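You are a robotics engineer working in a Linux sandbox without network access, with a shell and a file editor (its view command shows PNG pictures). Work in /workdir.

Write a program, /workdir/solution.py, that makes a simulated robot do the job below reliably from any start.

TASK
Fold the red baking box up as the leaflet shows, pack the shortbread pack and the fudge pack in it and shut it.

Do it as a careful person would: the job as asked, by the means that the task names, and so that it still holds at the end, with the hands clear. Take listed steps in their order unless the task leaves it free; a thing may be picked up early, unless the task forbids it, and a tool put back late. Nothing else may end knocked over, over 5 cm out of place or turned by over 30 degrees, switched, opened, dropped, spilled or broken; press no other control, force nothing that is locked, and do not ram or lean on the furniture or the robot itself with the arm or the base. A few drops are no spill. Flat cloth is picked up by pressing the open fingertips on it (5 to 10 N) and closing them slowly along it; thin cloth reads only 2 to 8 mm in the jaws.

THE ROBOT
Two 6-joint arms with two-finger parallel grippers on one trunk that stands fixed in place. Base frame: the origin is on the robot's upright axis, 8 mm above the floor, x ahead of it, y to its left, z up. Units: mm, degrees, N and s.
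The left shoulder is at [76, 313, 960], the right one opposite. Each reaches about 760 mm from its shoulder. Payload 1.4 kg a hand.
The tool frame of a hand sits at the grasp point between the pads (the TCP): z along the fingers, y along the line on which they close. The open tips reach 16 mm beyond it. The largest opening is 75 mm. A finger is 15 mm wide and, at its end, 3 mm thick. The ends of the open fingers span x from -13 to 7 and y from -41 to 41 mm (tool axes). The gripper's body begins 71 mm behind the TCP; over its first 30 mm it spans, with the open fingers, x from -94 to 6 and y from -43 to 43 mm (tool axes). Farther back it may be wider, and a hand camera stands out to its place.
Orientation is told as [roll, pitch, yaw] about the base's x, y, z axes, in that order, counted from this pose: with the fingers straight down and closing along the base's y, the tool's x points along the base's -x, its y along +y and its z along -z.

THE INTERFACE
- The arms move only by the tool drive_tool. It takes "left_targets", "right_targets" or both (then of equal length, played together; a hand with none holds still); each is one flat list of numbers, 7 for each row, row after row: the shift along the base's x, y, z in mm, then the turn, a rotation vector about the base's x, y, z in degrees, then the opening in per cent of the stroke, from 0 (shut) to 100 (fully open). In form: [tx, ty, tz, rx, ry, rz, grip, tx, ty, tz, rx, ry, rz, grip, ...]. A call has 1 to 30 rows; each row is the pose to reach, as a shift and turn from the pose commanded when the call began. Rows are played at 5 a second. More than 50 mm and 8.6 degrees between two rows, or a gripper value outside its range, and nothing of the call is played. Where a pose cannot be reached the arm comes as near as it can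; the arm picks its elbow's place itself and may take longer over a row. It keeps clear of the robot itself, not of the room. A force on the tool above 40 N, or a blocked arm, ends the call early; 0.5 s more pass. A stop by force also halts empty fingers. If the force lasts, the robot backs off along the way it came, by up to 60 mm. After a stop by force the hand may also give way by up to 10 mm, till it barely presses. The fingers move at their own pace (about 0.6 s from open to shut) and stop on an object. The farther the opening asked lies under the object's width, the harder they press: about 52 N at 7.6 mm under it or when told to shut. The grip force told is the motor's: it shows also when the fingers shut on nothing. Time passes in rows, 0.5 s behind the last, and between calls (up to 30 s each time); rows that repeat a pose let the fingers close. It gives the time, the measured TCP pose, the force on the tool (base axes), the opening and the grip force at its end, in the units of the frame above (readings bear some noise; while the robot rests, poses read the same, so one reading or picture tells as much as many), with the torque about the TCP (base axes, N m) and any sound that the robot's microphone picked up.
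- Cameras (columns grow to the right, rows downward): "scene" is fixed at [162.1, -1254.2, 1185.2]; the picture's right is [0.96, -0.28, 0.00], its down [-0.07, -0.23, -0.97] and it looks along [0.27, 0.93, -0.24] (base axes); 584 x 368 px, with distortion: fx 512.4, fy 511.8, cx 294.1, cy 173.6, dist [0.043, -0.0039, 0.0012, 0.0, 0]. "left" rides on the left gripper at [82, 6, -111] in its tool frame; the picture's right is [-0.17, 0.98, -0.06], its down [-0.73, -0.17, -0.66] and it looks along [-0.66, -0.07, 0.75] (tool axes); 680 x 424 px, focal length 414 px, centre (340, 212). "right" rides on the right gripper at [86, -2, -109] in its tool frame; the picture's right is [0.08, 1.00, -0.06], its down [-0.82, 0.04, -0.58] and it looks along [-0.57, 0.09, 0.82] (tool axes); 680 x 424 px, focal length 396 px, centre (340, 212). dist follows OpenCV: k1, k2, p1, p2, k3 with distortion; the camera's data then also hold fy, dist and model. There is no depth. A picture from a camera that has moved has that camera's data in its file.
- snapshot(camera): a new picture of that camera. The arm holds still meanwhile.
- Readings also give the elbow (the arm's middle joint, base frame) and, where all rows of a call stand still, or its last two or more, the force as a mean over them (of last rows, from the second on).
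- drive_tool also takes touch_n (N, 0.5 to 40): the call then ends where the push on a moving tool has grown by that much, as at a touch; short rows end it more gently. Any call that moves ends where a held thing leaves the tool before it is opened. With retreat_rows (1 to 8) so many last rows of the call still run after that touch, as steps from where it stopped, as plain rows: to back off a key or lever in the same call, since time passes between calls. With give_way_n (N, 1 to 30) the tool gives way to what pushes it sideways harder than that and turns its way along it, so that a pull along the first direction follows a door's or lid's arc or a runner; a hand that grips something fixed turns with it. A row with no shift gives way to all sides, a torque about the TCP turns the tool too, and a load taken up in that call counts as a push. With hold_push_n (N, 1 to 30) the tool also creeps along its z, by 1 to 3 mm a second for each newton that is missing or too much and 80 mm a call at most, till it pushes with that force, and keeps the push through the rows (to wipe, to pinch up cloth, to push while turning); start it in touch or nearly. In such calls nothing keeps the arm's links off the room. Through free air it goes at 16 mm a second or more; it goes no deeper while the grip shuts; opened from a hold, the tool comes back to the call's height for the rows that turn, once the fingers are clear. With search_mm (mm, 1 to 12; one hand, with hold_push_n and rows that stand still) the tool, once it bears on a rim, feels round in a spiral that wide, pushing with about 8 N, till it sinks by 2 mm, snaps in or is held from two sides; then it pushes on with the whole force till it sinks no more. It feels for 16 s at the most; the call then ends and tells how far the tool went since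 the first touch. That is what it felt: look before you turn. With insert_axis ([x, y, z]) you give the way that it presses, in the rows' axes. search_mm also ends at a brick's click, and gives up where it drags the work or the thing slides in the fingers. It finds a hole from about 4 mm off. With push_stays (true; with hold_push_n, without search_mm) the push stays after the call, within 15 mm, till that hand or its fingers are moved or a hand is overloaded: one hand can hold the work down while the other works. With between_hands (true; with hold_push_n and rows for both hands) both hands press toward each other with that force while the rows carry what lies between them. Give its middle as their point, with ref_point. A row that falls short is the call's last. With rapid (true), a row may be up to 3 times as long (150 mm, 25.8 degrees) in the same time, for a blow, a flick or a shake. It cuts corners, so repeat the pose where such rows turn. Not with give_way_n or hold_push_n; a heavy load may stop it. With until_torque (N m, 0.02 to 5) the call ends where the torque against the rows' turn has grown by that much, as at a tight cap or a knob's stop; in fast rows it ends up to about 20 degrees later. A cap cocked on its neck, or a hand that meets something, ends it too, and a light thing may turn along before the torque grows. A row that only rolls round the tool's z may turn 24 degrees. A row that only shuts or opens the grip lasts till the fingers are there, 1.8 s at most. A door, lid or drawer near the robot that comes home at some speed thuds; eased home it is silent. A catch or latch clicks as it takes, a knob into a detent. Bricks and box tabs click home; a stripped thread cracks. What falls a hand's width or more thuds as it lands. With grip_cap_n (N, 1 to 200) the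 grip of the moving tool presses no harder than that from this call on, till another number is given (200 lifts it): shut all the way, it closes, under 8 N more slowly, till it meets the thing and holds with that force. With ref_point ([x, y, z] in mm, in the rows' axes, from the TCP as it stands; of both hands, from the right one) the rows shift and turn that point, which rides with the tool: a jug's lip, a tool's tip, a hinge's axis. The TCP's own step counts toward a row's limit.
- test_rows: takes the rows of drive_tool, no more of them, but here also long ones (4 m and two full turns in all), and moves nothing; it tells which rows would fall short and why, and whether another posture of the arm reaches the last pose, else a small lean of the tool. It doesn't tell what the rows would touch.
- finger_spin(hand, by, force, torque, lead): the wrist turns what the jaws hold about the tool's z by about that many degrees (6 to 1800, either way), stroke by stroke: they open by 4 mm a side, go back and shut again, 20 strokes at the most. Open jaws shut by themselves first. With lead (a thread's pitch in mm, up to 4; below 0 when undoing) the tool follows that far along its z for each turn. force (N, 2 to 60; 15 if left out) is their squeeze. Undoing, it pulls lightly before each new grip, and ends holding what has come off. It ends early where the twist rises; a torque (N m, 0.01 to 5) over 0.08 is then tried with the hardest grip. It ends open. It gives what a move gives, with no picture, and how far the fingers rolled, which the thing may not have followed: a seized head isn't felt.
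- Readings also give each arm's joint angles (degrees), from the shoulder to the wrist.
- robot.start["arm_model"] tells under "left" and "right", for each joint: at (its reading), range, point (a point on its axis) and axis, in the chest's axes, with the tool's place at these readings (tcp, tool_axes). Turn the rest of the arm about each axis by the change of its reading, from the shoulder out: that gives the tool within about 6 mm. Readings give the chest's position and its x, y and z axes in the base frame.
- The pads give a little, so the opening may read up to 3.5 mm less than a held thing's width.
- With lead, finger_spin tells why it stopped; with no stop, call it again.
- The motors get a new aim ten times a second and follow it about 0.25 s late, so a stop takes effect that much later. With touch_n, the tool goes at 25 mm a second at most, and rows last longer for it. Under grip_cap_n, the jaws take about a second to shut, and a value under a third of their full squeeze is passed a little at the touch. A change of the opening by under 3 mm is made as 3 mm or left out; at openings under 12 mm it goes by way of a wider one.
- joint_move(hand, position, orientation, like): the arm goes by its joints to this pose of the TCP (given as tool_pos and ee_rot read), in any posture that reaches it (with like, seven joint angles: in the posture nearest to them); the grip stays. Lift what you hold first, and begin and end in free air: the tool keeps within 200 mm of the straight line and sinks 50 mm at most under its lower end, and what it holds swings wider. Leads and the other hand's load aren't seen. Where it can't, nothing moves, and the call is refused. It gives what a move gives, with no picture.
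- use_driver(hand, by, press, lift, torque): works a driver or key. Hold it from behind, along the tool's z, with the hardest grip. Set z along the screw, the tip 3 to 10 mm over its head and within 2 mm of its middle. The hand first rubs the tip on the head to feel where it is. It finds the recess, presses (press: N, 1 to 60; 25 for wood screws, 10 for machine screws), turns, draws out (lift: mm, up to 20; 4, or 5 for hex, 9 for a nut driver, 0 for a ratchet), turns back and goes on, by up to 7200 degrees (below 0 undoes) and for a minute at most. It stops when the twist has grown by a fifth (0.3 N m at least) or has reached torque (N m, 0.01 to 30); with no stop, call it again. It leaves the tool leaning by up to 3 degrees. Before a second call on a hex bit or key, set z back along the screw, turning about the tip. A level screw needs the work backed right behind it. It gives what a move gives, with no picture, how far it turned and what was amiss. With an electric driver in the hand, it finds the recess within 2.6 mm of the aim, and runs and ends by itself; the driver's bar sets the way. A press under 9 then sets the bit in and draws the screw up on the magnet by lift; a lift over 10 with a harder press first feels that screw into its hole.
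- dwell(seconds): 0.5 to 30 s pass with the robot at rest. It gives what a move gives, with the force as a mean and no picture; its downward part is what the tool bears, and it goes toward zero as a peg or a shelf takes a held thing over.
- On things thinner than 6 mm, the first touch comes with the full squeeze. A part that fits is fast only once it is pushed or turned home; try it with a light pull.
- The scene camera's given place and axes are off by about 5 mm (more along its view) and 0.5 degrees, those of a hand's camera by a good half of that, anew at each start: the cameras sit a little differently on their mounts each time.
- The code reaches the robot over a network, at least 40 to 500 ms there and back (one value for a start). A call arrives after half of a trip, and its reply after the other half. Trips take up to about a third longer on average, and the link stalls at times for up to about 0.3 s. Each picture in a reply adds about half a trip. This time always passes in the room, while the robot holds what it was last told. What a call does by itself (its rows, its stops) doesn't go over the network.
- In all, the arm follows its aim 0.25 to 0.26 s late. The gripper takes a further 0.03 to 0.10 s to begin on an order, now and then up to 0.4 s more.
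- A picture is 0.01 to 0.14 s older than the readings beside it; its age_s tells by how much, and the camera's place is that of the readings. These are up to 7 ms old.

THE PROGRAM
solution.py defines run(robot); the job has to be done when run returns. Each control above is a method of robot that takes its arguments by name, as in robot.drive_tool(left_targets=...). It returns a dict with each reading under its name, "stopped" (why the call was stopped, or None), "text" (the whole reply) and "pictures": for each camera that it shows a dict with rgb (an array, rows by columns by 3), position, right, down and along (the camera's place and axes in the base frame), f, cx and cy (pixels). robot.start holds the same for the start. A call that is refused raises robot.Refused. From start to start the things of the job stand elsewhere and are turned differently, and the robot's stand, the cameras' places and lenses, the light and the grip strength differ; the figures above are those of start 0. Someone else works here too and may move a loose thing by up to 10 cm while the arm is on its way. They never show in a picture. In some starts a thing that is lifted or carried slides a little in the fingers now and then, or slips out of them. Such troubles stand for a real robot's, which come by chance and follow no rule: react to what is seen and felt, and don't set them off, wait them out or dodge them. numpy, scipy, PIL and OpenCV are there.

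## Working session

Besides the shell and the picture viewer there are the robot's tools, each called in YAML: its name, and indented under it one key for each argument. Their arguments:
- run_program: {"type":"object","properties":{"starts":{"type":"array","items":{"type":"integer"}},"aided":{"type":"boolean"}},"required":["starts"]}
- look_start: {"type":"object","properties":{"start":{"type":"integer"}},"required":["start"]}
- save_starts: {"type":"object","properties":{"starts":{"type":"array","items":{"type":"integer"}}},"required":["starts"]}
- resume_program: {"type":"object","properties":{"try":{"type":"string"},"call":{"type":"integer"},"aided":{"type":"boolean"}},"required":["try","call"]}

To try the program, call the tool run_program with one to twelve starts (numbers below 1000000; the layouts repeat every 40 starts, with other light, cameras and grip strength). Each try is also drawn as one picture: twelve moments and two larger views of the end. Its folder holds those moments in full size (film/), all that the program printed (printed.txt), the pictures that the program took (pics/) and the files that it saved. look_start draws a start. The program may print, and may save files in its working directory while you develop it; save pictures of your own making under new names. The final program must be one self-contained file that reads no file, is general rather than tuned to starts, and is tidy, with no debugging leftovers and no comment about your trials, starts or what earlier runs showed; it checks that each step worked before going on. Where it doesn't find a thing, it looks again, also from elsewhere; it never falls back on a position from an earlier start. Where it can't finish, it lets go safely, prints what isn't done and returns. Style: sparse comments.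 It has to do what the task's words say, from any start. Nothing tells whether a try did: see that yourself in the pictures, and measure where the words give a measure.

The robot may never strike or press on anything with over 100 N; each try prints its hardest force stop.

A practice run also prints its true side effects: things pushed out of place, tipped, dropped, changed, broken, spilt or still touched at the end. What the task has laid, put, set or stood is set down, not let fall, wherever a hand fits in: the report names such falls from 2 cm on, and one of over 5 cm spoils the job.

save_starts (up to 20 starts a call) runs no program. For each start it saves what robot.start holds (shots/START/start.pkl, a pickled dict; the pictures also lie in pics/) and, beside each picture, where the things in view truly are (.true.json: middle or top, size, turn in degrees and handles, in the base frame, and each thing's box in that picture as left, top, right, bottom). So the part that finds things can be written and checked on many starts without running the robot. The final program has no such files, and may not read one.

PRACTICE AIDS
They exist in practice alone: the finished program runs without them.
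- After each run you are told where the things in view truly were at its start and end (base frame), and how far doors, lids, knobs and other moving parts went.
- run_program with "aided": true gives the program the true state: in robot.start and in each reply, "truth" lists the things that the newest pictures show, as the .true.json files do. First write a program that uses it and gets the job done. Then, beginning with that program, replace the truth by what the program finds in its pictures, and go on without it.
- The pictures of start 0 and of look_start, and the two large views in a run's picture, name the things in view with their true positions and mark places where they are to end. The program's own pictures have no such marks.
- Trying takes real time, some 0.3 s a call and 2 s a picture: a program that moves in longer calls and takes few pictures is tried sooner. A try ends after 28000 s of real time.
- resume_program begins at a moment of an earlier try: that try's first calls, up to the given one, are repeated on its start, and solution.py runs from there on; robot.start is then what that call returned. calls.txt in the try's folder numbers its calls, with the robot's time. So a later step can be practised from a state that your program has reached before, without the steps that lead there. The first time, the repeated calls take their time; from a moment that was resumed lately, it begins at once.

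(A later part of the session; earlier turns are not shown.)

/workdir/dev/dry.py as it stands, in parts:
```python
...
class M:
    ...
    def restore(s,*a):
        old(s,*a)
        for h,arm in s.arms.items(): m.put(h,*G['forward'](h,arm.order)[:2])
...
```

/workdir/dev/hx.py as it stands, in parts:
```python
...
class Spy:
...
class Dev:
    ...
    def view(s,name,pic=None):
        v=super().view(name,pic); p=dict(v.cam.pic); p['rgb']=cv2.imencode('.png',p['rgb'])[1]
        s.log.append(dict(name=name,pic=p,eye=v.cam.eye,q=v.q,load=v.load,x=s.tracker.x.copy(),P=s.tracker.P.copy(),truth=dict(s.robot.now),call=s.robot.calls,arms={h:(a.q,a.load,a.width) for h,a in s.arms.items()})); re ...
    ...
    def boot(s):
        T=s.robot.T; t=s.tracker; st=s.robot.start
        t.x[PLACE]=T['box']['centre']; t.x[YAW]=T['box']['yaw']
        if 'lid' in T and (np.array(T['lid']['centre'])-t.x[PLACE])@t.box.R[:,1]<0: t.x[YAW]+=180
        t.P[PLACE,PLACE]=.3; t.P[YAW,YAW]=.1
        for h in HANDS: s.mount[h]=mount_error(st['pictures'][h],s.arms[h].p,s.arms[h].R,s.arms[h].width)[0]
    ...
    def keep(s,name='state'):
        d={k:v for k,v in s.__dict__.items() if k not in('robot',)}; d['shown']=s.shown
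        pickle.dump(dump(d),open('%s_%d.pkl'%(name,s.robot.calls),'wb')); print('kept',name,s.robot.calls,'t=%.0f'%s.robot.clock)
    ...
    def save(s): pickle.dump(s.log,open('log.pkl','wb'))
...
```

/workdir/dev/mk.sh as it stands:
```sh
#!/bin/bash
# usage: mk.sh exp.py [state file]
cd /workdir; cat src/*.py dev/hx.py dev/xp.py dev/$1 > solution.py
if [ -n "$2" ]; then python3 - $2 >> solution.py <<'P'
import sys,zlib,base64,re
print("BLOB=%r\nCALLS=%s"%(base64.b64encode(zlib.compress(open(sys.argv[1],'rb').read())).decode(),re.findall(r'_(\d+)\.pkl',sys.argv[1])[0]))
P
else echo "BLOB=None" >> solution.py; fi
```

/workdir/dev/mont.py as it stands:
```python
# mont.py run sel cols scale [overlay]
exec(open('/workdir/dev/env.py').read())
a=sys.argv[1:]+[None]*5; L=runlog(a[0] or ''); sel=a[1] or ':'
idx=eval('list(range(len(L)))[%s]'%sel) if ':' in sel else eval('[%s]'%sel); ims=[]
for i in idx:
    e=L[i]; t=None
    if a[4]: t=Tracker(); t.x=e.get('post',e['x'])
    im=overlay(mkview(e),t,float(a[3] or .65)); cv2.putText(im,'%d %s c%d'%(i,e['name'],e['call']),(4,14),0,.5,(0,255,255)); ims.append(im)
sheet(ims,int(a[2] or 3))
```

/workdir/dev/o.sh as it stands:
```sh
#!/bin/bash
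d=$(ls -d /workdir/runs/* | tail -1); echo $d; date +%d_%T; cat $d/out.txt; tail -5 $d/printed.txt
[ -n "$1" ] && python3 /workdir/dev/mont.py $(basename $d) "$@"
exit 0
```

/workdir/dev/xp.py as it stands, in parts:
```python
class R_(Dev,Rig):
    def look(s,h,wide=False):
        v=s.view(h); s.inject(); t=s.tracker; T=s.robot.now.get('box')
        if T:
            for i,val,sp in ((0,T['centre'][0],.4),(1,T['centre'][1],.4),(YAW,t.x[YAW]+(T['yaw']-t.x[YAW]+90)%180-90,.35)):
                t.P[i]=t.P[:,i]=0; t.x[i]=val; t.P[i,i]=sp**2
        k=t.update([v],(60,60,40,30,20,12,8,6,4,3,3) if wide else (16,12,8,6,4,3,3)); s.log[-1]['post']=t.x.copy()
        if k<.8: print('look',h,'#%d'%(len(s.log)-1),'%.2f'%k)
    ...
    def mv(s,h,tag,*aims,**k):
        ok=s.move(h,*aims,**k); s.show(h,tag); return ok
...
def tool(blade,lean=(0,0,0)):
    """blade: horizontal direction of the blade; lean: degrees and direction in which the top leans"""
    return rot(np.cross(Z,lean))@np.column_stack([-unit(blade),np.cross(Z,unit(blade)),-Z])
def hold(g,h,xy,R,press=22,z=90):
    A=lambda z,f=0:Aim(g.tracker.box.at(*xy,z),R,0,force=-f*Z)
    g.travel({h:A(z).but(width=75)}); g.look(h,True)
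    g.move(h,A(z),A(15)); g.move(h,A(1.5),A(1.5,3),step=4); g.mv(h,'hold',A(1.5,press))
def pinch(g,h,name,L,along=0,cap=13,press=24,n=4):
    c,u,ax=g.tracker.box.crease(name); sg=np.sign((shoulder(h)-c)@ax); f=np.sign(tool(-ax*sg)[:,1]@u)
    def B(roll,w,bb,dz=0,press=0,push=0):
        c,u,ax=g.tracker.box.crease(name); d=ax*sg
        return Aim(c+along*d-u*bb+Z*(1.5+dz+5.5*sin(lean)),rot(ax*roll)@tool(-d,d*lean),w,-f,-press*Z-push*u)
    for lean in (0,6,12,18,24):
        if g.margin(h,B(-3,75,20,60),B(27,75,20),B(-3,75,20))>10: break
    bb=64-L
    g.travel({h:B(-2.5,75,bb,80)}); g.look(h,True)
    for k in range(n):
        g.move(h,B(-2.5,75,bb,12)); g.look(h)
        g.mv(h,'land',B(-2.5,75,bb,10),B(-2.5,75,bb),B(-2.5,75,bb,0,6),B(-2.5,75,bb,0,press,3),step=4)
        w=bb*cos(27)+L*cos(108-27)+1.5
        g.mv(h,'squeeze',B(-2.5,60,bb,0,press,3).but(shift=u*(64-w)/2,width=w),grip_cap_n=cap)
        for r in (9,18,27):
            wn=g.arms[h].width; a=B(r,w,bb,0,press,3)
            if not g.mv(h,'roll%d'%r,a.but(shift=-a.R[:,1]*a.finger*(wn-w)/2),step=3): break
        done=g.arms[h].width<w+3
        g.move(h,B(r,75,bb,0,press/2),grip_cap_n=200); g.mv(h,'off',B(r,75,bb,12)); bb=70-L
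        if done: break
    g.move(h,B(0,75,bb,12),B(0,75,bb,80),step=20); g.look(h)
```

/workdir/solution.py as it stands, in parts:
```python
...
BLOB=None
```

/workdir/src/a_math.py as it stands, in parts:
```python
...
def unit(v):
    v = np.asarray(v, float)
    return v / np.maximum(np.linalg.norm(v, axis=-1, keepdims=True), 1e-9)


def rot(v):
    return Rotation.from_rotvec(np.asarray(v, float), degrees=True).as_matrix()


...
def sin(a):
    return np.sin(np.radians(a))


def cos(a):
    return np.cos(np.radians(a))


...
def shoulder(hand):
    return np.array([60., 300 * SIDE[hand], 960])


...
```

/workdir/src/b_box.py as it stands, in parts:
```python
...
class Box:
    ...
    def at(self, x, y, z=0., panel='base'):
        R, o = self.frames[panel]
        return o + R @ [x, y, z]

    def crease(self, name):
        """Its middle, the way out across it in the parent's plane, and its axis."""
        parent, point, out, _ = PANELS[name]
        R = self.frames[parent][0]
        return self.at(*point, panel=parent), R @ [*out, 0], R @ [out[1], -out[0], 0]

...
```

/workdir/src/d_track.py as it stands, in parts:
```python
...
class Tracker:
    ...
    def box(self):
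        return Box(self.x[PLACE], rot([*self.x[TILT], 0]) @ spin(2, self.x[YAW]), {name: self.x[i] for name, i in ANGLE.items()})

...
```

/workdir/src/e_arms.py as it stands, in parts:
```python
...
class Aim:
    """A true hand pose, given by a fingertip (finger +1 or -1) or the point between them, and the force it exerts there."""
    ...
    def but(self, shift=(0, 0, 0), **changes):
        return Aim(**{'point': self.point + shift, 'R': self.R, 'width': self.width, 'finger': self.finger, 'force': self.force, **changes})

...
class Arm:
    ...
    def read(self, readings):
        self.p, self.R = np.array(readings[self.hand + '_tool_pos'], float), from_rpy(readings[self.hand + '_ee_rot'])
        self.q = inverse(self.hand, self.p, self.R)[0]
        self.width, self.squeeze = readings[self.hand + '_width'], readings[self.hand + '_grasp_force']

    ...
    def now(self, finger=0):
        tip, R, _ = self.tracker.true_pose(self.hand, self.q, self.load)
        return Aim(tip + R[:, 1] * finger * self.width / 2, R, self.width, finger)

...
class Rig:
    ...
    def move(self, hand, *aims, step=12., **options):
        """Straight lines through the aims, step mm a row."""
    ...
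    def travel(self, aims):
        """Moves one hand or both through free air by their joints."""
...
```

```bash
cd /workdir; for d in runs/037*; do echo $d; cat $d/out.txt; tail -3 $d/printed.txt; done
```

```text
runs/037_start11
6 land r at (69 -28 4) e (-1 2 3) r (-1 -0 -1) F (-3.2 -0.1 -25.9) |29 w74/0 
7 squeeze r at (71 -28 4) e (-20 2 3) r (0 0 -0) F (-5.2 -0.1 -25.6) |25 w64/11  dB(3 -0 0 0 0)
8 roll9 r at (71 -29 4) e (-19 1 -1) r (2 1 0) F (-5.0 0.1 -23.9) |24 w63/14  RS=14.6 dB(3 -0 0 0 0)
9 roll18 r at (71 -30 5) e (-18 -0 -3) r (1 1 0) F (-4.8 0.3 -23.4) |25 w61/9  RS=26.0 dB(3 -0 0 0 0)
10 roll27 r at (72 -31 5) e (-15 -1 -5) r (0 2 0) F (-3.7 -0.2 -24.3) |25 w41/0  RS=11.3 dB(3 -0 0 0 0)
12 off r at (69 -31 9) e (-1 -1 -4) r (-0 0 -0) F (-0.3 0.2 1.1) |3 w75/0  dB(3 -0 0 0 0)
15 land r at (63 -29 4) e (-1 1 2) r (-0 -0 0) F (-3.2 -0.0 -24.9) |28 w74/0 
16 squeeze r at (63 -30 4) e (-18 -0 2) r (0 -0 0) F (-5.3 0.2 -24.0) |24 w68/11  dB(1 -0 0 -0 0)
17 roll9 r at (64 -30 4) e (-20 -0 -1) r (1 1 1) F (-4.7 0.1 -24.8) |24 w67/11  RS=25.9 dB(1 -0 0 -0 0)
18 roll18 r at (65 -31 4) e (-17 -1 -3) r (1 1 1) F (-4.8 0.3 -23.7) |24 w63/10  RS=39.5 dB(1 -0 0 -0 0)
19 roll27 r at (74 -32 6) e (-5 -2 -3) r (1 -1 -0) F (-5.5 0.7 -22.4) |22 w53/7  RS=48.3
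21 off r at (63 -35 11) e (-1 -5 -3) r (-1 0 -0) F (-0.4 0.6 1.4) |3 w74/0  RS=22.2 dB(-3 0 0 -0 0)
24 land r at (63 -29 4) e (-1 1 3) r (-1 -0 -0) F (-3.2 -0.0 -25.1) |26 w74/0 
25 squeeze r at (64 -31 4) e (-17 -1 2) r (0 -0 -0) F (-5.0 0.2 -24.5) |25 w64/13 
26 roll9 r at (65 -32 4) e (-16 -2 -1) r (0 0 -0) F (-4.8 0.3 -24.4) |25 w60/9  RS=38.9
27 roll18 r at (68 -33 5) e (-12 -3 -2) r (0 0 -0) F (-4.8 0.5 -23.6) |23 w55/8  RS=52.2
28 roll27 r at (73 -34 6) e (-3 -4 -2) r (0 -1 -0) F (-5.5 0.9 -22.1) |23 w48/8  RS=63.1
30 off r at (65 -32 10) e (1 -2 -3) r (-0 -0 -0) F (-0.7 0.3 0.8) |3 w74/0  RS=29.1 dB(-3 0 0 -1 0)
33 land r at (63 -28 4) e (-1 2 2) r (-0 -0 0) F (-3.2 -0.0 -24.4) |27 w74/0 
34 squeeze r at (65 -29 4) e (-17 1 2) r (1 0 -0) F (-4.7 0.0 -23.7) |25 w59/5  RS=34.7 dB(2 0 0 1 0)
35 roll9 r at (66 -31 3) e (-13 -1 -1) r (1 2 -0) F (-3.5 -0.1 -23.5) |26 w40/3  RS=72.4 dB(2 0 0 1 0)
36 roll18 r at (66 -32 4) e (-3 -2 1) r (0 1 0) F (-3.2 0.2 -23.8) |25 w28/0  RS=96.1 dB(2 0 0 1 0)
37 roll27 r at (67 -34 5) e (3 -4 4) r (-0 -0 -0) F (-3.8 0.8 -23.2) |25 w27/0  RS=104.7 dB(2 0 0 1 0)
39 off r at (65 -31 10) e (0 -1 -3) r (-0 -0 -0) F (-0.6 0.1 0.5) |3 w75/0  RS=52.6 dB(2 0 0 1 0)
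kept state 41 t=62
  ! 46 {'right hand short': "row 9 (row 9: the arm would meet the robot's body; short by 7.0 mm and 1.0 degrees)"}
46 land r at (-111 -32 -1) e  r  F (0.2 0.3 3.2) |18 w75/0 
  ! 47 {'right hand short': "row 1 (row 1: the arm would meet the robot's body; short by 6.0 mm and 1.0 degrees)"}
47 squeeze r at (-109 -32 -0) e  r  F (-0.2 0.6 0.4) |19 w66/4  dB(-3 -0 0 -1 0)
  ! 48 stopped in row 5 (right hand): the force on the tool passed its limit at 43 N (the reading
48 roll9 r at (-113 -44 7) e  r  F (0.3 0.2 0.2) |2 w58/0  dB(-2 1 0 0 0)
50 off r at (-70 -25 8) e (1 5 -6) r (2 -0 0) F (-0.4 -0.5 5.1) |2 w75/0  dB(0 4 0 -1 0)
53 land r at (-61 -20 -1) e (3 10 -2) r (3 1 2) F (1.7 0.3 -18.1) |32 w74/0 
54 squeeze r at (-60 -19 1) e (22 11 -1) r (3 1 1) F (4.7 -0.2 -19.0) |32 w73/8 
55 roll9 r at (-60 -18 2) e (26 12 -3) r (2 -2 1) F (5.0 -0.8 -24.0) |32 w72/11  LS=13.7
56 roll18 r at (-60 -18 2) e (25 12 -6) r (2 -2 0) F (5.0 -0.8 -23.6) |32 w71/8  LS=26.9
57 roll27 r at (-60 -17 3) e (23 13 -8) r (3 -2 -0) F (4.8 -0.9 -24.4) |32 w68/8  LS=41.2
59 off r at (-61 -19 7) e (3 11 -7) r (3 -0 -1) F (0.4 -1.8 2.5) |3 w75/0  LS=15.3 dB(8 2 0 1 0)
62 land r at (-62 -20 -0) e (3 10 -2) r (3 1 2) F (2.0 0.1 -19.1) |31 w75/0 
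63 squeeze r at (-62 -19 2) e (20 11 0) r (2 1 1) F (4.8 -0.4 -20.6) |32 w70/14 
64 roll9 r at (-62 -18 2) e (22 12 -3) r (2 -1 1) F (5.0 -0.8 -23.8) |33 w68/10  LS=30.5
65 roll18 r at (-62 -17 3) e (21 13 -5) r (2 -1 1) F (4.9 -0.9 -24.3) |32 w65/10  LS=44.4
66 roll27 r at (-62 -16 3) e (18 14 -6) r (3 -1 -0) F (4.6 -1.3 -25.2) |29 w61/7  LS=59.1
  ! 67 stopped in row 1 (right hand): the force on the tool passed its limit at 45 N (the reading
68 off r at (-59 -29 6) e (5 1 -8) r (0 -1 1) F (-0.4 0.3 3.1) |4 w75/0  LS=25.9 RS=52.0 dB(11 2 0 2 0)
71 land r at (-58 -23 1) e (6 7 -1) r (2 -0 3) F (1.6 0.3 -19.7) |33 w74/0 
72 squeeze r at (-57 -21 2) e (24 9 1) r (1 0 2) F (4.9 -0.2 -21.5) |32 w71/7  dB(-2 -1 0 -1 0)
73 roll9 r at (-58 -21 2) e (27 9 -2) r (1 -4 2) F (3.4 -0.6 -25.0) |32 w59/2  LS=55.1 dB(-2 -1 0 -1 0)
74 roll18 r at (-58 -20 3) e (20 10 -4) r (2 -5 2) F (2.4 -0.0 -22.5) |30 w35/0  LS=94.4 dB(-2 -1 0 -1 0)
75 roll27 r at (-58 -19 3) e (9 11 -0) r (2 -3 1) F (2.8 -0.5 -23.5) |31 w28/0  LS=112.4 dB(-2 -1 0 -1 0)
77 off r at (-55 -26 6) e (10 4 -7) r (1 -2 1) F (-0.9 -0.1 3.3) |2 w75/0  LS=55.3 dB(-1 -1 0 -1 0)
kept state 79 t=117
runs/037_start51
6 land r at (70 -29 5) e (-1 1 4) r (-1 -0 -0) F (-3.3 -0.1 -26.4) |28 w74/0 
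7 squeeze r at (70 -29 5) e (-21 1 3) r (-0 -0 0) F (-5.3 -0.0 -25.5) |24 w64/4 
8 roll9 r at (71 -29 5) e (-19 1 1) r (1 1 0) F (-4.7 0.1 -24.5) |25 w61/11  RS=13.6 dB(2 -0 0 0 0)
9 roll18 r at (71 -31 5) e (-17 -1 -2) r (1 1 1) F (-4.6 0.3 -24.2) |25 w60/13  RS=25.3 dB(2 -0 0 0 0)
10 roll27 r at (73 -32 6) e (-14 -2 -4) r (0 1 1) F (-4.7 0.5 -23.8) |25 w58/9  RS=36.5 dB(2 -0 0 0 0)
12 off r at (70 -32 11) e (-0 -2 -3) r (-0 0 -0) F (-0.2 0.3 0.9) |3 w75/0  RS=14.2 dB(2 -0 0 0 0)
look right #2 0.63
15 land r at (61 -30 5) e (-3 -0 3) r (-1 -0 -1) F (-3.3 0.0 -25.2) |28 w74/0 
16 squeeze r at (63 -30 4) e (-19 -0 3) r (-0 -0 -1) F (-5.3 0.2 -24.5) |25 w69/14  dB(1 -0 0 -0 0)
17 roll9 r at (63 -31 4) e (-21 -1 -0) r (1 1 -0) F (-4.7 0.2 -24.2) |26 w67/13  RS=29.4 dB(1 -0 0 -0 0)
18 roll18 r at (63 -32 5) e (-19 -2 -2) r (1 1 -0) F (-4.4 0.4 -24.1) |25 w64/8  RS=42.7 dB(1 -0 0 -0 0)
19 roll27 r at (65 -34 6) e (-15 -4 -4) r (0 1 -0) F (-4.4 0.5 -23.9) |25 w59/8  RS=56.3 dB(1 -0 0 -0 0)
21 off r at (64 -31 11) e (-0 -1 -2) r (-0 0 -0) F (0.1 0.2 0.2) |3 w75/0  RS=25.4 dB(1 -0 0 -0 0)
look right #3 0.57
24 land r at (62 -30 4) e (-2 0 3) r (-1 -1 -1) F (-3.2 0.1 -24.8) |27 w74/0 
25 squeeze r at (65 -29 5) e (-16 1 3) r (0 -0 -0) F (-5.0 0.1 -24.6) |25 w64/15  dB(2 -0 0 -0 0)
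26 roll9 r at (65 -30 4) e (-17 0 -0) r (1 1 -0) F (-4.5 0.1 -24.4) |24 w60/9  RS=42.5 dB(2 -0 0 -0 0)
27 roll18 r at (67 -31 5) e (-12 -1 -1) r (1 0 -0) F (-4.4 0.3 -23.9) |24 w55/9  RS=56.9 dB(2 -0 0 -0 0)
28 roll27 r at (70 -32 6) e (-6 -2 -1) r (0 -0 -0) F (-4.5 0.4 -23.4) |21 w44/2  RS=78.9 dB(2 -0 0 1 0)
30 off r at (64 -33 10) e (-0 -3 -4) r (-1 0 -0) F (-0.1 0.5 0.5) |3 w75/0  RS=40.4 dB(2 -0 0 -0 0)
look right #4 0.52
33 land r at (62 -30 4) e (-2 -0 3) r (-1 -0 -0) F (-3.2 0.1 -24.2) |27 w74/0 
34 squeeze r at (63 -30 4) e (-19 0 2) r (-0 -0 0) F (-5.2 0.1 -24.8) |26 w67/0  dB(1 -0 0 1 0)
35 roll9 r at (65 -30 4) e (-18 0 -0) r (1 3 -0) F (-3.3 -0.3 -24.6) |26 w43/0  RS=69.5 dB(3 -0 0 1 0)
36 roll18 r at (66 -31 5) e (-5 -1 1) r (1 2 0) F (-2.8 0.1 -23.4) |25 w28/0  RS=96.8 dB(3 -0 0 1 0)
37 roll27 r at (66 -33 6) e (2 -3 5) r (0 0 0) F (-3.6 0.7 -22.7) |24 w27/0  RS=105.9 dB(3 -0 0 1 0)
39 off r at (63 -33 10) e (-1 -3 -4) r (-1 0 -0) F (-0.3 0.3 0.3) |3 w75/0  RS=53.6 dB(3 -0 0 1 0)
kept state 41 t=72
46 land r at (-72 -35 2) e (-1 -5 1) r (-1 0 -0) F (2.7 0.5 -24.0) |28 w75/0 
47 squeeze r at (-72 -34 2) e (18 -5 0) r (-1 1 -0) F (5.6 -0.0 -23.8) |28 w72/6 
48 roll9 r at (-73 -34 2) e (21 -4 -3) r (-2 -2 -0) F (4.4 0.1 -25.2) |25 w62/11  LS=12.1
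49 roll18 r at (-76 -34 3) e (13 -4 -4) r (-1 0 -0) F (4.9 0.1 -24.7) |29 w59/12  LS=25.9
50 roll27 r at (-79 -33 4) e (7 -3 -6) r (-1 1 -0) F (5.0 0.0 -24.5) |28 w55/10  LS=37.1
52 off r at (-72 -31 14) e (-2 -1 0) r (0 1 -1) F (0.4 -0.1 0.6) |1 w75/0  LS=14.5
55 land r at (-65 -34 2) e (-0 -4 1) r (-1 0 -0) F (2.6 0.6 -23.6) |29 w75/0 
56 squeeze r at (-66 -34 2) e (15 -4 0) r (-1 0 -0) F (5.0 0.1 -24.1) |28 w67/13 
57 roll9 r at (-69 -33 2) e (14 -3 -2) r (-1 0 0) F (4.9 0.0 -25.1) |28 w64/13  LS=30.7
58 roll18 r at (-70 -33 3) e (11 -3 -4) r (-1 0 0) F (4.8 0.1 -24.3) |28 w62/10  LS=44.0
59 roll27 r at (-72 -32 4) e (7 -2 -5) r (-1 1 0) F (4.7 0.1 -24.5) |26 w56/9  LS=56.2
61 off r at (-65 -31 12) e (-1 -1 -1) r (0 0 -0) F (0.3 0.1 0.9) |2 w75/0  LS=26.4
64 land r at (-65 -34 2) e (-0 -4 0) r (-1 0 -0) F (2.7 0.6 -23.7) |28 w75/0 
65 squeeze r at (-67 -32 2) e (14 -3 0) r (-1 0 0) F (4.7 0.2 -23.5) |26 w62/8  dB(-1 0 0 0 0)
66 roll9 r at (-69 -32 2) e (12 -2 -2) r (-1 0 0) F (4.7 -0.0 -24.8) |26 w59/11  LS=43.7 dB(-1 0 0 0 0)
67 roll18 r at (-70 -32 3) e (8 -2 -3) r (-0 1 0) F (4.6 0.0 -24.2) |29 w54/9  LS=59.0 dB(-1 0 0 -1 0)
68 roll27 r at (-71 -31 4) e (5 -1 -3) r (-1 0 0) F (3.8 0.1 -24.6) |22 w41/0  LS=85.1 dB(-1 0 0 -1 0)
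70 off r at (-66 -31 13) e (-2 -1 -1) r (-0 0 -0) F (0.3 0.1 0.7) |2 w75/0  LS=43.9 dB(-1 0 0 -1 0)
73 land r at (-65 -35 2) e (-1 -5 0) r (-1 0 -0) F (2.7 0.5 -24.0) |28 w75/0 
74 squeeze r at (-67 -34 1) e (15 -4 -0) r (-1 0 0) F (4.9 0.1 -24.1) |26 w65/6  dB(-1 0 0 -1 0)
75 roll9 r at (-68 -33 2) e (13 -3 -2) r (-1 -3 0) F (2.6 0.7 -23.2) |21 w39/0  LS=71.6 dB(-1 0 0 -1 0)
76 roll18 r at (-69 -33 3) e (-0 -3 -0) r (-1 -0 0) F (3.1 0.4 -24.4) |27 w30/0  LS=93.6 dB(-1 0 0 -1 0)
77 roll27 r at (-70 -32 4) e (-5 -2 2) r (-1 1 -0) F (3.7 0.2 -24.4) |29 w29/0  LS=102.4 dB(-1 0 0 -1 0)
79 off r at (-64 -30 14) e (0 -0 1) r (0 0 -0) F (-0.0 -0.1 -0.4) |5 w74/0  LS=52.7 dB(-1 0 0 -1 0)
kept state 81 t=141
```

```bash
cd /workdir/dev; cat > x1.py <<'E'
def run(robot):
    g=R_(Spy(robot)); g.restore(BLOB,CALLS)
    try:
        P=lambda x,y,z,R,w=0,F=(0,0,0):Aim(g.tracker.box.at(x,y,z),R,w,0,F)
        R=tool(X)
        g.travel({'right':P(135,-124,90,R,75)}); g.look('right',True)
        hold(g,'left',(15,45),tool(unit([.3,-1,0]),30*unit([-.3,1,0])))
        h='right'
        g.mv(h,'down',P(135,-124,90,R),P(135,-124,24,R))
        for x,y in ((110,-124),(95,-124),(80,-123),(65,-119),(52,-110),(44,-95),(42,-80),(44,-65)):
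            g.mv(h,'push',P(x,y,24,R),step=5)
        g.view('left')
        g.mv(h,'back',P(44,-130,24,R),P(44,-130,90,R)); g.look(h)
        R=tool(unit([1,.3,0]),-25*unit([1,.9,0]))
        g.travel({'right':P(-140,-124,90,R,75)}); g.look('right')
        g.keep()
        g.mv(h,'down',P(-140,-124,90,R),P(-140,-124,24,R))
        for x,y in ((110,-120),(95,-120),(80,-119),(65,-115),(52,-106),(42,-91),(40,-76),(42,-61)):
            g.mv(h,'push',P(-x,y,24,R),step=5)
        g.view('left')
        g.mv(h,'back',P(-44,-130,24,R),P(-44,-130,90,R)); g.look(h); g.view('scene')
        g.keep()
    except SystemExit: pass
    finally: g.save()
E
./mk.sh x1.py runs/037_start51/state_81.pkl; python3 dry.py 11
```

```text
calls 35 rows 166
```

resume_program:
  try: "037_start51"
  call: 81
  aided: true

```text
start 51: the program ran to its end; ended at 196 s after 35 calls; force stops 0; side effects: baking box is still touched; picture: runs/038_start51/film.png
truly, at the start (base frame, mm): red baking box middle [349.0, -44.0, 743.0], turned 1.0 degrees; shortbread pack middle [352.0, -476.0, 751.0], turned 47.0 degrees; red baking box inside top [349.0, -42.0, 744.0], turned 1.0 degrees; fudge pack middle [570.0, 185.0, 751.0], turned 167.0 degrees; red baking box inner wall middle [352.0, -214.0, 743.0], turned to 0.0 degrees (shut 90.0, open 0.0); red baking box wall top middle [351.0, -187.0, 743.0], turned to -0.0 degrees (shut 90.0, open 0.0); red baking box front wall middle [351.0, -160.0, 743.0], turned to -0.0 degrees (shut 90.0, open 0.0); red baking box left front ear middle [241.0, -163.0, 743.0], turned to -0.0 degrees (shut 90.0, open 0.0); red baking box lid flap middle [343.0, 288.0, 743.0], turned to 0.0 degrees (shut 90.0, open 0.0); red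 baking box right front ear middle [462.0, -160.0, 743.0], turned to -0.0 degrees (shut 90.0, open 0.0); red baking box left side middle [238.0, -46.0, 743.0], turned to 0.0 degrees (shut 90.0, open 0.0); red baking box right side middle [460.0, -42.0, 743.0], turned to 0.0 degrees (shut 90.0, open 0.0); red baking box left lid wing middle [244.0, 184.0, 743.0], turned to 0.0 degrees (shut 90.0, open 0.0); red baking box lid middle [345.0, 182.0, 743.0], turned to 0.0 degrees (shut 90.0, open 0.0); leaflet middle [650.0, -171.0, 874.0], turned -89.0 degrees; red baking box right lid wing middle [446.0, 187.0, 743.0], turned to 0.0 degrees (shut 90.0, open 0.0)
truly, at the end (base frame, mm): red baking box middle [354.0, -43.0, 743.0], turned 1.0 degrees; shortbread pack middle [352.0, -476.0, 751.0], turned 47.0 degrees; red baking box inside top [354.0, -42.0, 744.0], turned 1.0 degrees; fudge pack middle [570.0, 185.0, 751.0], turned 167.0 degrees; red baking box left front ear middle [256.0, -163.0, 762.0], turned to 0.0 degrees (shut 90.0, open 0.0); red baking box back wall middle [351.0, 72.0, 743.0], turned to 0.0 degrees (shut 90.0, open 0.0); red baking box right side middle [456.0, -41.0, 762.0], turned to 51.8 degrees (shut 90.0, open 0.0); red baking box right back ear middle [453.0, 74.0, 762.0], turned to 0.0 degrees (shut 90.0, open 0.0); red baking box left side middle [253.0, -46.0, 762.0], turned to 52.7 degrees (shut 90.0, open 0.0); red baking box left back ear middle [250.0, 70.0, 762.0], turned to 0.0 degrees (shut 90.0, open 0.0); red baking box front wall middle [357.0, -159.0, 743.0], turned to 0.1 degrees (shut 90.0, open 0.0); red baking box wall top middle [357.0, -186.0, 743.0], turned to -0.0 degrees (shut 90.0, open 0.0); red baking box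 inner wall middle [358.0, -213.0, 743.0], turned to -0.0 degrees (shut 90.0, open 0.0); red baking box right front ear middle [437.0, -142.0, 778.0], turned to 65.9 degrees (shut 90.0, open 0.0); red baking box lid middle [349.0, 183.0, 743.0], turned to -0.0 degrees (shut 90.0, open 0.0); red baking box right lid wing middle [449.0, 188.0, 743.0], turned to 0.0 degrees (shut 90.0, open 0.0)
truly, parts that move: red baking box inner wall turns from 90 (shut) to 0 (open) degrees: 0 at the start, 0 to 0 on the way, -0 at the end; red baking box wall top turns from 90 (shut) to 0 (open) degrees: -0 at the start, -0 to -0 on the way, -0 at the end; red baking box front wall turns from 90 (shut) to 0 (open) degrees: -0 at the start, -0 to 0.1 on the way, 0.1 at the end; red baking box left front ear turns from 90 (shut) to 0 (open) degrees: -0 at the start, -0 to -0 on the way, 0 at the end; red baking box lid flap turns from 90 (shut) to 0 (open) degrees: 0 at the start, 0 to 0 on the way, 0 at the end; red baking box right front ear turns from 90 (shut) to 0 (open) degrees: -0 at the start, -0 to 125.9 on the way, 65.9 at the end; red baking box left side turns from 90 (shut) to 0 (open) degrees: 0 at the start, 0 to 102.4 on the way, 52.7 at the end; red baking box right side turns from 90 (shut) to 0 (open) degrees: 0 at the start, 0 to 105.9 on the way, 51.8 at the end
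```

```bash
cd /workdir/dev; ./o.sh 1: 3 .6
```

```text
/workdir/runs/038_start51
04_13:57:07
89 hold l at (12 46 4) e (-3 1 3) r (1 0 -0) F (0.3 -0.5 -23.6) |25 w0/35 
90 down r at (135 -121 25) e (-0 3 1) r (-0 -0 0) F (0.1 -0.1 -0.4) |4 w0/40 
91 push r at (118 -124 24) e (8 0 -0) r (0 -2 0) F (-0.9 -0.1 -0.2) |7 w0/40  RFE=6.8 RS=54.2
92 push r at (110 -124 28) e (15 0 4) r (1 -3 -0) F (-1.7 0.0 -1.6) |7 w0/40  RFE=10.5 RS=62.3
93 push r at (96 -123 30) e (16 0 6) r (1 -3 -0) F (-1.6 0.1 -2.3) |8 w0/39  RFE=21.4 RS=73.8
94 push r at (77 -119 26) e (12 0 2) r (0 -2 -0) F (-1.2 0.1 -1.5) |8 w0/40  RFE=44.1 RS=79.7
95 push r at (58 -111 24) e (6 -1 -0) r (0 -1 -0) F (-0.7 0.2 -0.1) |5 w0/40  RFE=68.2 RS=78.6
96 push r at (48 -98 23) e (4 -3 -1) r (-0 -1 0) F (-0.5 0.3 -0.2) |4 w0/40  RFE=88.7 RS=67.6
97 push r at (45 -83 25) e (3 -3 1) r (-0 -0 -0) F (-0.4 0.5 -1.4) |5 w0/40  RFE=108.6 RS=63.1
98 push r at (46 -69 25) e (2 -4 1) r (-0 -0 0) F (-0.3 0.4 -0.6) |5 w0/40  RFE=125.9 RS=56.9
100 back r at (44 -132 90) e (-0 -2 -0) r (-0 0 -0) F (0.0 0.4 -0.0) |3 w0/40  RFE=65.9 RS=51.8
kept state 103 t=181
  ! 104 {'right hand short': "row 4 (row 4: the arm would meet the robot's body; short by 12.0 mm and 0.0 degrees)"}
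104 down r at (-144 -124 67) e  r  F (-1.0 -1.7 7.0) |2 w0/37 
  ! 105 {'right hand short': "row 1 (row 1: the arm would meet the robot's body; short by 8.0 mm and 1.0 degrees)"}
105 push r at (-144 -124 67) e  r  F (0.0 0.2 -2.0) |2 w0/38 
  ! 106 {'right hand short': "row 10 (row 10: the arm would meet the robot's body; short by 7.0 mm and 0.0 degrees)"}
106 push r at (-117 -124 37) e  r  F (-0.1 0.1 -1.5) |3 w0/37 
  ! 107 {'right hand short': "row 1 (row 1: the arm would meet the robot's body; short by 9.0 mm and 1.0 degrees)"}
107 push r at (-117 -124 37) e  r  F (-0.1 0.1 -1.5) |2 w0/38 
  ! 108 {'right hand short': "row 1 (row 1: the arm would meet the robot's body; short by 9.0 mm and 1.0 degrees)"}
108 push r at (-117 -124 37) e  r  F (-0.1 0.1 -1.5) |3 w0/38 
  ! 109 {'right hand short': "row 1 (row 1: the arm would meet the robot's body; short by 9.0 mm and 1.0 degrees)"}
109 push r at (-117 -124 37) e  r  F (-0.1 0.1 -1.5) |3 w0/37 
  ! 110 {'right hand short': "row 1 (row 1: the arm would meet the robot's body; short by 8.0 mm and 1.0 degrees)"}
110 push r at (-117 -124 37) e  r  F (0.5 0.8 -2.5) |3 w0/38 
  ! 111 {'right hand short': "row 1 (row 1: the arm would meet the robot's body; short by 9.0 mm and 0.0 degrees)"}
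111 push r at (-117 -124 37) e  r  F (-0.0 -0.1 1.5) |3 w0/38 
  ! 112 {'right hand short': "row 1 (row 1: the arm would meet the robot's body; short by 9.0 mm and 0.0 degrees)"}
112 push r at (-117 -124 37) e  r  F (-0.0 -0.1 1.5) |3 w0/38 
  ! 114 {'right hand short': "row 1 (row 1: the arm would meet the robot's body; short by 14.0 mm and 1.0 degrees)"}
114 back r at (-117 -124 38) e  r  F (1.1 1.9 -8.1) |3 w0/38 
look right #6 0.00
kept state 116 t=195
```

View /workdir/dev/a.png

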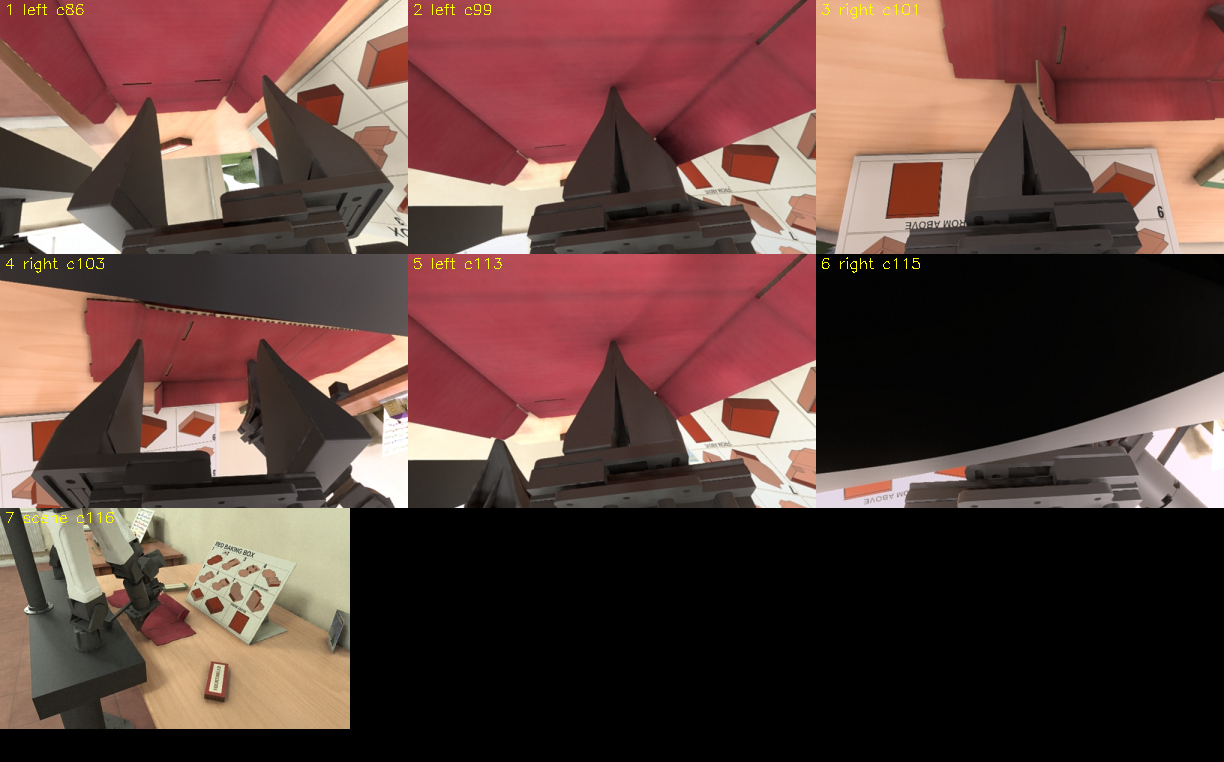

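```bash
cd /workdir/dev; cat > x1.py <<'E'
def run(robot):
    g=R_(Spy(robot)); g.restore(BLOB,CALLS)
    try:
        P=lambda x,y,z,R,w=0,F=(0,0,0):Aim(g.tracker.box.at(x,y,z),R,w,0,F)
        h='right'; R=tool(unit([1,1,0]),-10*Y)
        g.travel({'right':P(44,-135,90,R)})
        g.mv(h,'down',P(44,-135,28,R),P(44,-80,28,R))
        for x,y in ((52,-58),(62,-48),(75,-44),(88,-44)):
            g.mv(h,'push',P(x,y,28,R),step=5)
            if x>60: g.mv(h,'  free',P(44,-80,28,R),P(44,-125,28,R)); g.move(h,P(44,-75,28,R),P(55,-55,28,R))
        g.mv(h,'back',P(44,-130,28,R),P(44,-130,90,R))
        R=tool(Y,-15*Y)
        g.travel({'right':P(-135,-75,90,R,75)}); g.look('right')
        g.mv(h,'down',P(-135,-75,90,R),P(-135,-75,24,R))
        for a in (90,120,135,150,165,178):
            g.mv(h,'push%d'%a,*[P(-86.5-34*cos(b)-4*sin(b),-75,34*sin(b)-3*cos(b),R,0,3*(X*sin(b)+Z*cos(b))) for b in [*range(75,a,15),a]],step=5)
            if a>130: g.mv(h,'  free',P(-70,-75,30,R),P(-125,-75,30,R))
        g.mv(h,'back',P(-125,-75,90,R)); g.look(h); g.view('scene')
        g.keep()
    except SystemExit: pass
    finally: g.save()
E
./mk.sh x1.py runs/038_start51/state_103.pkl; python3 dry.py 11
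```

```text
calls 29 rows 238
```

resume_program:
  try: "038_start51"
  call: 103
  aided: true

```text
start 51: the program ran to its end; ended at 254 s after 29 calls; force stops 0; side effects: baking box is still touched; picture: runs/039_start51/film.png
truly, at the start (base frame, mm): red baking box middle [349.0, -44.0, 743.0], turned 1.0 degrees; shortbread pack middle [352.0, -476.0, 751.0], turned 47.0 degrees; red baking box inside top [349.0, -42.0, 744.0], turned 1.0 degrees; fudge pack middle [570.0, 185.0, 751.0], turned 167.0 degrees; red baking box inner wall middle [352.0, -214.0, 743.0], turned to 0.0 degrees (shut 90.0, open 0.0); red baking box wall top middle [351.0, -187.0, 743.0], turned to -0.0 degrees (shut 90.0, open 0.0); red baking box front wall middle [351.0, -160.0, 743.0], turned to -0.0 degrees (shut 90.0, open 0.0); red baking box left front ear middle [241.0, -163.0, 743.0], turned to -0.0 degrees (shut 90.0, open 0.0); red baking box lid flap middle [343.0, 288.0, 743.0], turned to 0.0 degrees (shut 90.0, open 0.0); red baking box right front ear middle [462.0, -160.0, 743.0], turned to -0.0 degrees (shut 90.0, open 0.0); red baking box left side middle [238.0, -46.0, 743.0], turned to 0.0 degrees (shut 90.0, open 0.0); red baking box right side middle [460.0, -42.0, 743.0], turned to 0.0 degrees (shut 90.0, open 0.0); red baking box left lid wing middle [244.0, 184.0, 743.0], turned to 0.0 degrees (shut 90.0, open 0.0); red baking box lid middle [345.0, 182.0, 743.0], turned to 0.0 degrees (shut 90.0, open 0.0); leaflet middle [650.0, -171.0, 874.0], turned -89.0 degrees; red baking box right lid wing middle [446.0, 187.0, 743.0], turned to 0.0 degrees (shut 90.0, open 0.0)
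truly, at the end (base frame, mm): red baking box middle [354.0, -43.0, 743.0], turned 1.0 degrees; shortbread pack middle [352.0, -476.0, 751.0], turned 47.0 degrees; red baking box inside top [354.0, -42.0, 744.0], turned 1.0 degrees; fudge pack middle [570.0, 185.0, 751.0], turned 167.0 degrees; red baking box back wall middle [352.0, 72.0, 743.0], turned to 0.0 degrees (shut 90.0, open 0.0); red baking box left front ear middle [252.0, -163.0, 759.0], turned to 0.0 degrees (shut 90.0, open 0.0); red baking box right side middle [459.0, -41.0, 759.0], turned to 43.0 degrees (shut 90.0, open 0.0); red baking box right back ear middle [456.0, 74.0, 759.0], turned to 0.0 degrees (shut 90.0, open 0.0); red baking box left side middle [250.0, -46.0, 759.0], turned to 40.5 degrees (shut 90.0, open 0.0); red baking box left back ear middle [247.0, 69.0, 759.0], turned to 0.0 degrees (shut 90.0, open 0.0); red baking box right front ear middle [440.0, -131.0, 781.0], turned to 87.6 degrees (shut 90.0, open 0.0); red baking box front wall middle [357.0, -159.0, 743.0], turned to 0.1 degrees (shut 90.0, open 0.0); red baking box wall top middle [358.0, -187.0, 743.0], turned to -0.0 degrees (shut 90.0, open 0.0); red baking box lid middle [349.0, 183.0, 743.0], turned to -0.0 degrees (shut 90.0, open 0.0); red baking box inner wall middle [358.0, -214.0, 743.0], turned to -0.0 degrees (shut 90.0, open 0.0); red baking box right lid wing middle [450.0, 188.0, 743.0], turned to 0.0 degrees (shut 90.0, open 0.0)
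truly, parts that move: red baking box inner wall turns from 90 (shut) to 0 (open) degrees: 0 at the start, 0 to 0 on the way, -0 at the end; red baking box wall top turns from 90 (shut) to 0 (open) degrees: -0 at the start, -0 to -0 on the way, -0 at the end; red baking box front wall turns from 90 (shut) to 0 (open) degrees: -0 at the start, -0 to 0.1 on the way, 0.1 at the end; red baking box left front ear turns from 90 (shut) to 0 (open) degrees: -0 at the start, -0 to -0 on the way, 0 at the end; red baking box lid flap turns from 90 (shut) to 0 (open) degrees: 0 at the start, 0 to 0 on the way, 0 at the end; red baking box right front ear turns from 90 (shut) to 0 (open) degrees: -0 at the start, -0 to 159.3 on the way, 87.6 at the end; red baking box left side turns from 90 (shut) to 0 (open) degrees: 0 at the start, 0 to 52.7 on the way, 40.5 at the end; red baking box right side turns from 90 (shut) to 0 (open) degrees: 0 at the start, 0 to 79.7 on the way, 43 at the end
```

```bash
cd /workdir/dev; ./o.sh 1: 2 .8
```

```text
/workdir/runs/039_start51
04_13:59:43
105 down r at (40 -83 28) e (-4 -3 0) r (-0 1 0) F (0.3 0.3 0.2) |3 w0/37  RFE=110.4 RS=47.5
106 push r at (49 -61 28) e (-3 -3 -0) r (-0 1 -0) F (0.2 0.2 0.0) |3 w0/38  RFE=128.8 RS=46.1
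107 push r at (59 -51 28) e (-3 -3 -0) r (-1 1 -0) F (0.3 0.4 -0.2) |5 w0/37  RFE=139.8 RS=44.0
108   free r at (43 -128 26) e (-1 -3 -2) r (-1 0 -0) F (-0.1 0.4 1.6) |4 w0/38  RFE=75.6
110 push r at (71 -46 28) e (-4 -2 0) r (-0 1 -0) F (0.6 0.3 -0.8) |8 w0/38  RFE=150.2 RS=42.5
111   free r at (43 -125 26) e (-1 0 -2) r (-0 0 -0) F (0.1 0.0 0.8) |6 w0/38  RFE=82.0 RS=43.0
113 push r at (83 -46 27) e (-5 -2 -1) r (-0 1 -0) F (0.5 0.1 0.4) |6 w0/37  RFE=159.3
114   free r at (43 -126 26) e (-1 -1 -2) r (-0 0 0) F (0.1 0.1 1.1) |5 w0/38  RFE=87.7
116 back r at (44 -132 90) e (-0 -2 -0) r (-0 0 0) F (0.1 0.3 -0.9) |2 w0/38 
  ! 119 {'right hand short': "row 4 (row 4: the arm would meet the robot's body; short by 12.0 mm and 0.0 degrees)"}
119 down r at (-137 -76 66) e  r  F (-0.2 -0.1 4.6) |3 w0/40 
120 push90 r at (-68 -69 37) e (22 6 3) r (1 -5 0) F (-0.1 -0.4 2.8) |3 w0/40 
121 push120 r at (-54 -73 30) e (19 2 -1) r (-0 -4 0) F (-0.6 0.0 3.5) |4 w0/40 
122 push135 r at (-51 -74 23) e (15 1 -3) r (-0 -3 -0) F (-0.5 0.0 2.6) |3 w0/40 
123   free r at (-117 -74 29) e (8 1 -1) r (0 -2 -0) F (-1.5 -0.3 3.9) |4 w0/40  LS=36.6
124 push150 r at (-49 -76 16) e (10 -1 -4) r (-0 -2 -0) F (-0.4 -0.1 2.5) |3 w0/41  LS=40.5
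125   free r at (-119 -75 30) e (6 -0 -0) r (0 -2 0) F (-1.2 -0.2 2.9) |4 w0/40  LS=36.7
126 push165 r at (-53 -78 5) e (2 -3 -6) r (-1 -1 0) F (-0.3 -0.1 3.1) |3 w0/41  LS=40.5
127   free r at (-119 -75 30) e (6 0 -0) r (0 -1 -0) F (-1.1 -0.1 2.1) |4 w0/40  LS=36.4
128 push178 r at (-55 -78 3) e (-2 -3 -2) r (-1 0 0) F (-0.0 0.4 -1.8) |8 w0/40  LS=40.5
129   free r at (-118 -76 30) e (7 -1 0) r (0 -2 -0) F (-1.1 0.1 1.7) |5 w0/40  LS=37.1
130 back r at (-125 -77 89) e (0 -2 -1) r (-0 -0 0) F (-0.2 -0.0 1.6) |3 w0/40  LS=40.5
look right #1 0.79
kept state 132 t=252
```

```bash
cd /workdir/dev; python3 - <<'E'
s=open('xp.py').read()
s=s[:s.index('def pinch')]+'''def pinch(g,h,name,L,along=0,cap=11,press=22,n=5,lean=12):
    c,u,ax=g.tracker.box.crease(name); sg=np.sign((shoulder(h)-c)@ax); f=np.sign(tool(-ax*sg)[:,1]@u)
    def B(roll,w,bb,dz=0,press=0,push=0):
        c,u,ax=g.tracker.box.crease(name); d=ax*sg
        return Aim(c+along*d-u*bb+Z*(1.5+dz+5.5*sin(lean)),rot(ax*roll)@tool(-d,d*lean),w,-f,-press*Z-push*u)
    bb=64-L
    g.travel({h:B(-2.5,75,bb,80)}); g.look(h,True)
    g.move(h,B(-2.5,75,bb,14)); g.look(h)
    for k in range(n):
        g.move(h,B(-2.5,75,bb,12),B(-2.5,75,bb),B(-2.5,75,bb,0,6),B(-2.5,75,bb,0,press,3),step=6)
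        w=bb*cos(27)+L*cos(108-27)+1.5
        g.move(h,B(-2.5,60,bb,0,press,3).but(shift=u*(66-w)/2,width=w),grip_cap_n=cap)
        wn=g.arms[h].width; a=B(27,w,bb,0,press,3)
        g.mv(h,'roll',a.but(shift=-a.R[:,1]*a.finger*max(0,wn-w-8)/2),step=3)
        done=g.arms[h].width<w+14
        g.move(h,B(27,75,bb,0,press/2),B(27,75,bb,12),grip_cap_n=200); bb=70-L
        if done: break
    g.mv(h,'up',B(0,75,bb,12),B(0,75,bb,60),step=20); g.look(h)
def flatten(g,h,name,L,along=0,lean=12,end=4):
    c,u,ax=g.tracker.box.crease(name); sg=np.sign((shoulder(h)-c)@ax); d=ax*sg; R=tool(-d,d*lean); f=np.sign(R[:,1]@u); r=L-15
    A=lambda o,z,push=0,down=0:Aim(c+along*d+u*o+Z*z,R,55,f,-push*u-down*Z)
    g.move(h,A(L,L+12),A(L,r-8))
    g.mv(h,'over',A(L/2,r-6,1),A(1.5,r,2),A(-r*.5,r*.9,2,1),step=5)
    g.mv(h,'flat',A(-r*.87,r*.55,1,2.5),A(-r,end+3,0,3),A(-r,end,0,4),step=4)
    g.mv(h,'free',A(-r*.7,r*.8),A(0,L-8),A(15,L-8),A(15,L+25))
def ear(g,h,s,e,lean=15,z=24,w=9):
    b=g.tracker.box; d=e*b.R[:,1]; R=tool(-d,d*lean); f=-np.sign(R[:,1]@b.R[:,0]*s)
    A=lambda x,y,z,w,F=(0,0):Aim(g.tracker.box.at(s*x,e*y,z),R,w,f,b.R@[s*F[0],e*F[1],0])
    g.travel({h:A(50,126,80,75)}); g.look(h)
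    g.move(h,A(100,126,70,10),A(100,126,z,10))
    g.mv(h,'in1',A(88,126,z,15,(-1,0)),A(72,124,z,30,(-1.5,0)),step=5)
    g.mv(h,'in2',A(55,116,z,55,(-.8,0)),A(46,100,z,70),step=5)
    g.mv(h,'in3',A(44,70,z,75),A(47,58,z,72),step=6)
    g.mv(h,'squeeze',A(88-w,56,z,w),step=3)
    g.mv(h,'free',A(47,58,z,72),A(44,80,z,75),A(44,115,z+10,75),A(44,115,80,75))
'''
open('xp.py','w').write(s)
E
cat > x1.py <<'E'
def run(robot):
    g=R_(Spy(robot)); g.boot()
    try:
        R=tool(unit([.3,-1,0]),30*unit([-.3,1,0]))
        hold(g,'left',(0,55),R,12)
        a=g.arms['left'].aim; d=np.array([40.,14,0])
        g.mv('left','drag',a.but(force=a.force+4*unit(d)),a.but(shift=d,force=a.force+4*unit(d)),a.but(shift=d),step=4)
        g.mv('left','hold',g.arms['left'].now().but(R=R,width=0,force=-22*Z,shift=-2*Z))
        for n in ('right side','left side'):
            pinch(g,'right',n,47.7,60); flatten(g,'right',n,47.7,60)
        g.keep()
        for s in (1,-1): ear(g,'right',s,-1)
        g.keep(); g.view('scene'); g.view('right')
    except SystemExit: pass
    finally: g.save()
E
./mk.sh x1.py; python3 dry.py 11
```

```text
calls 54 rows 323
```

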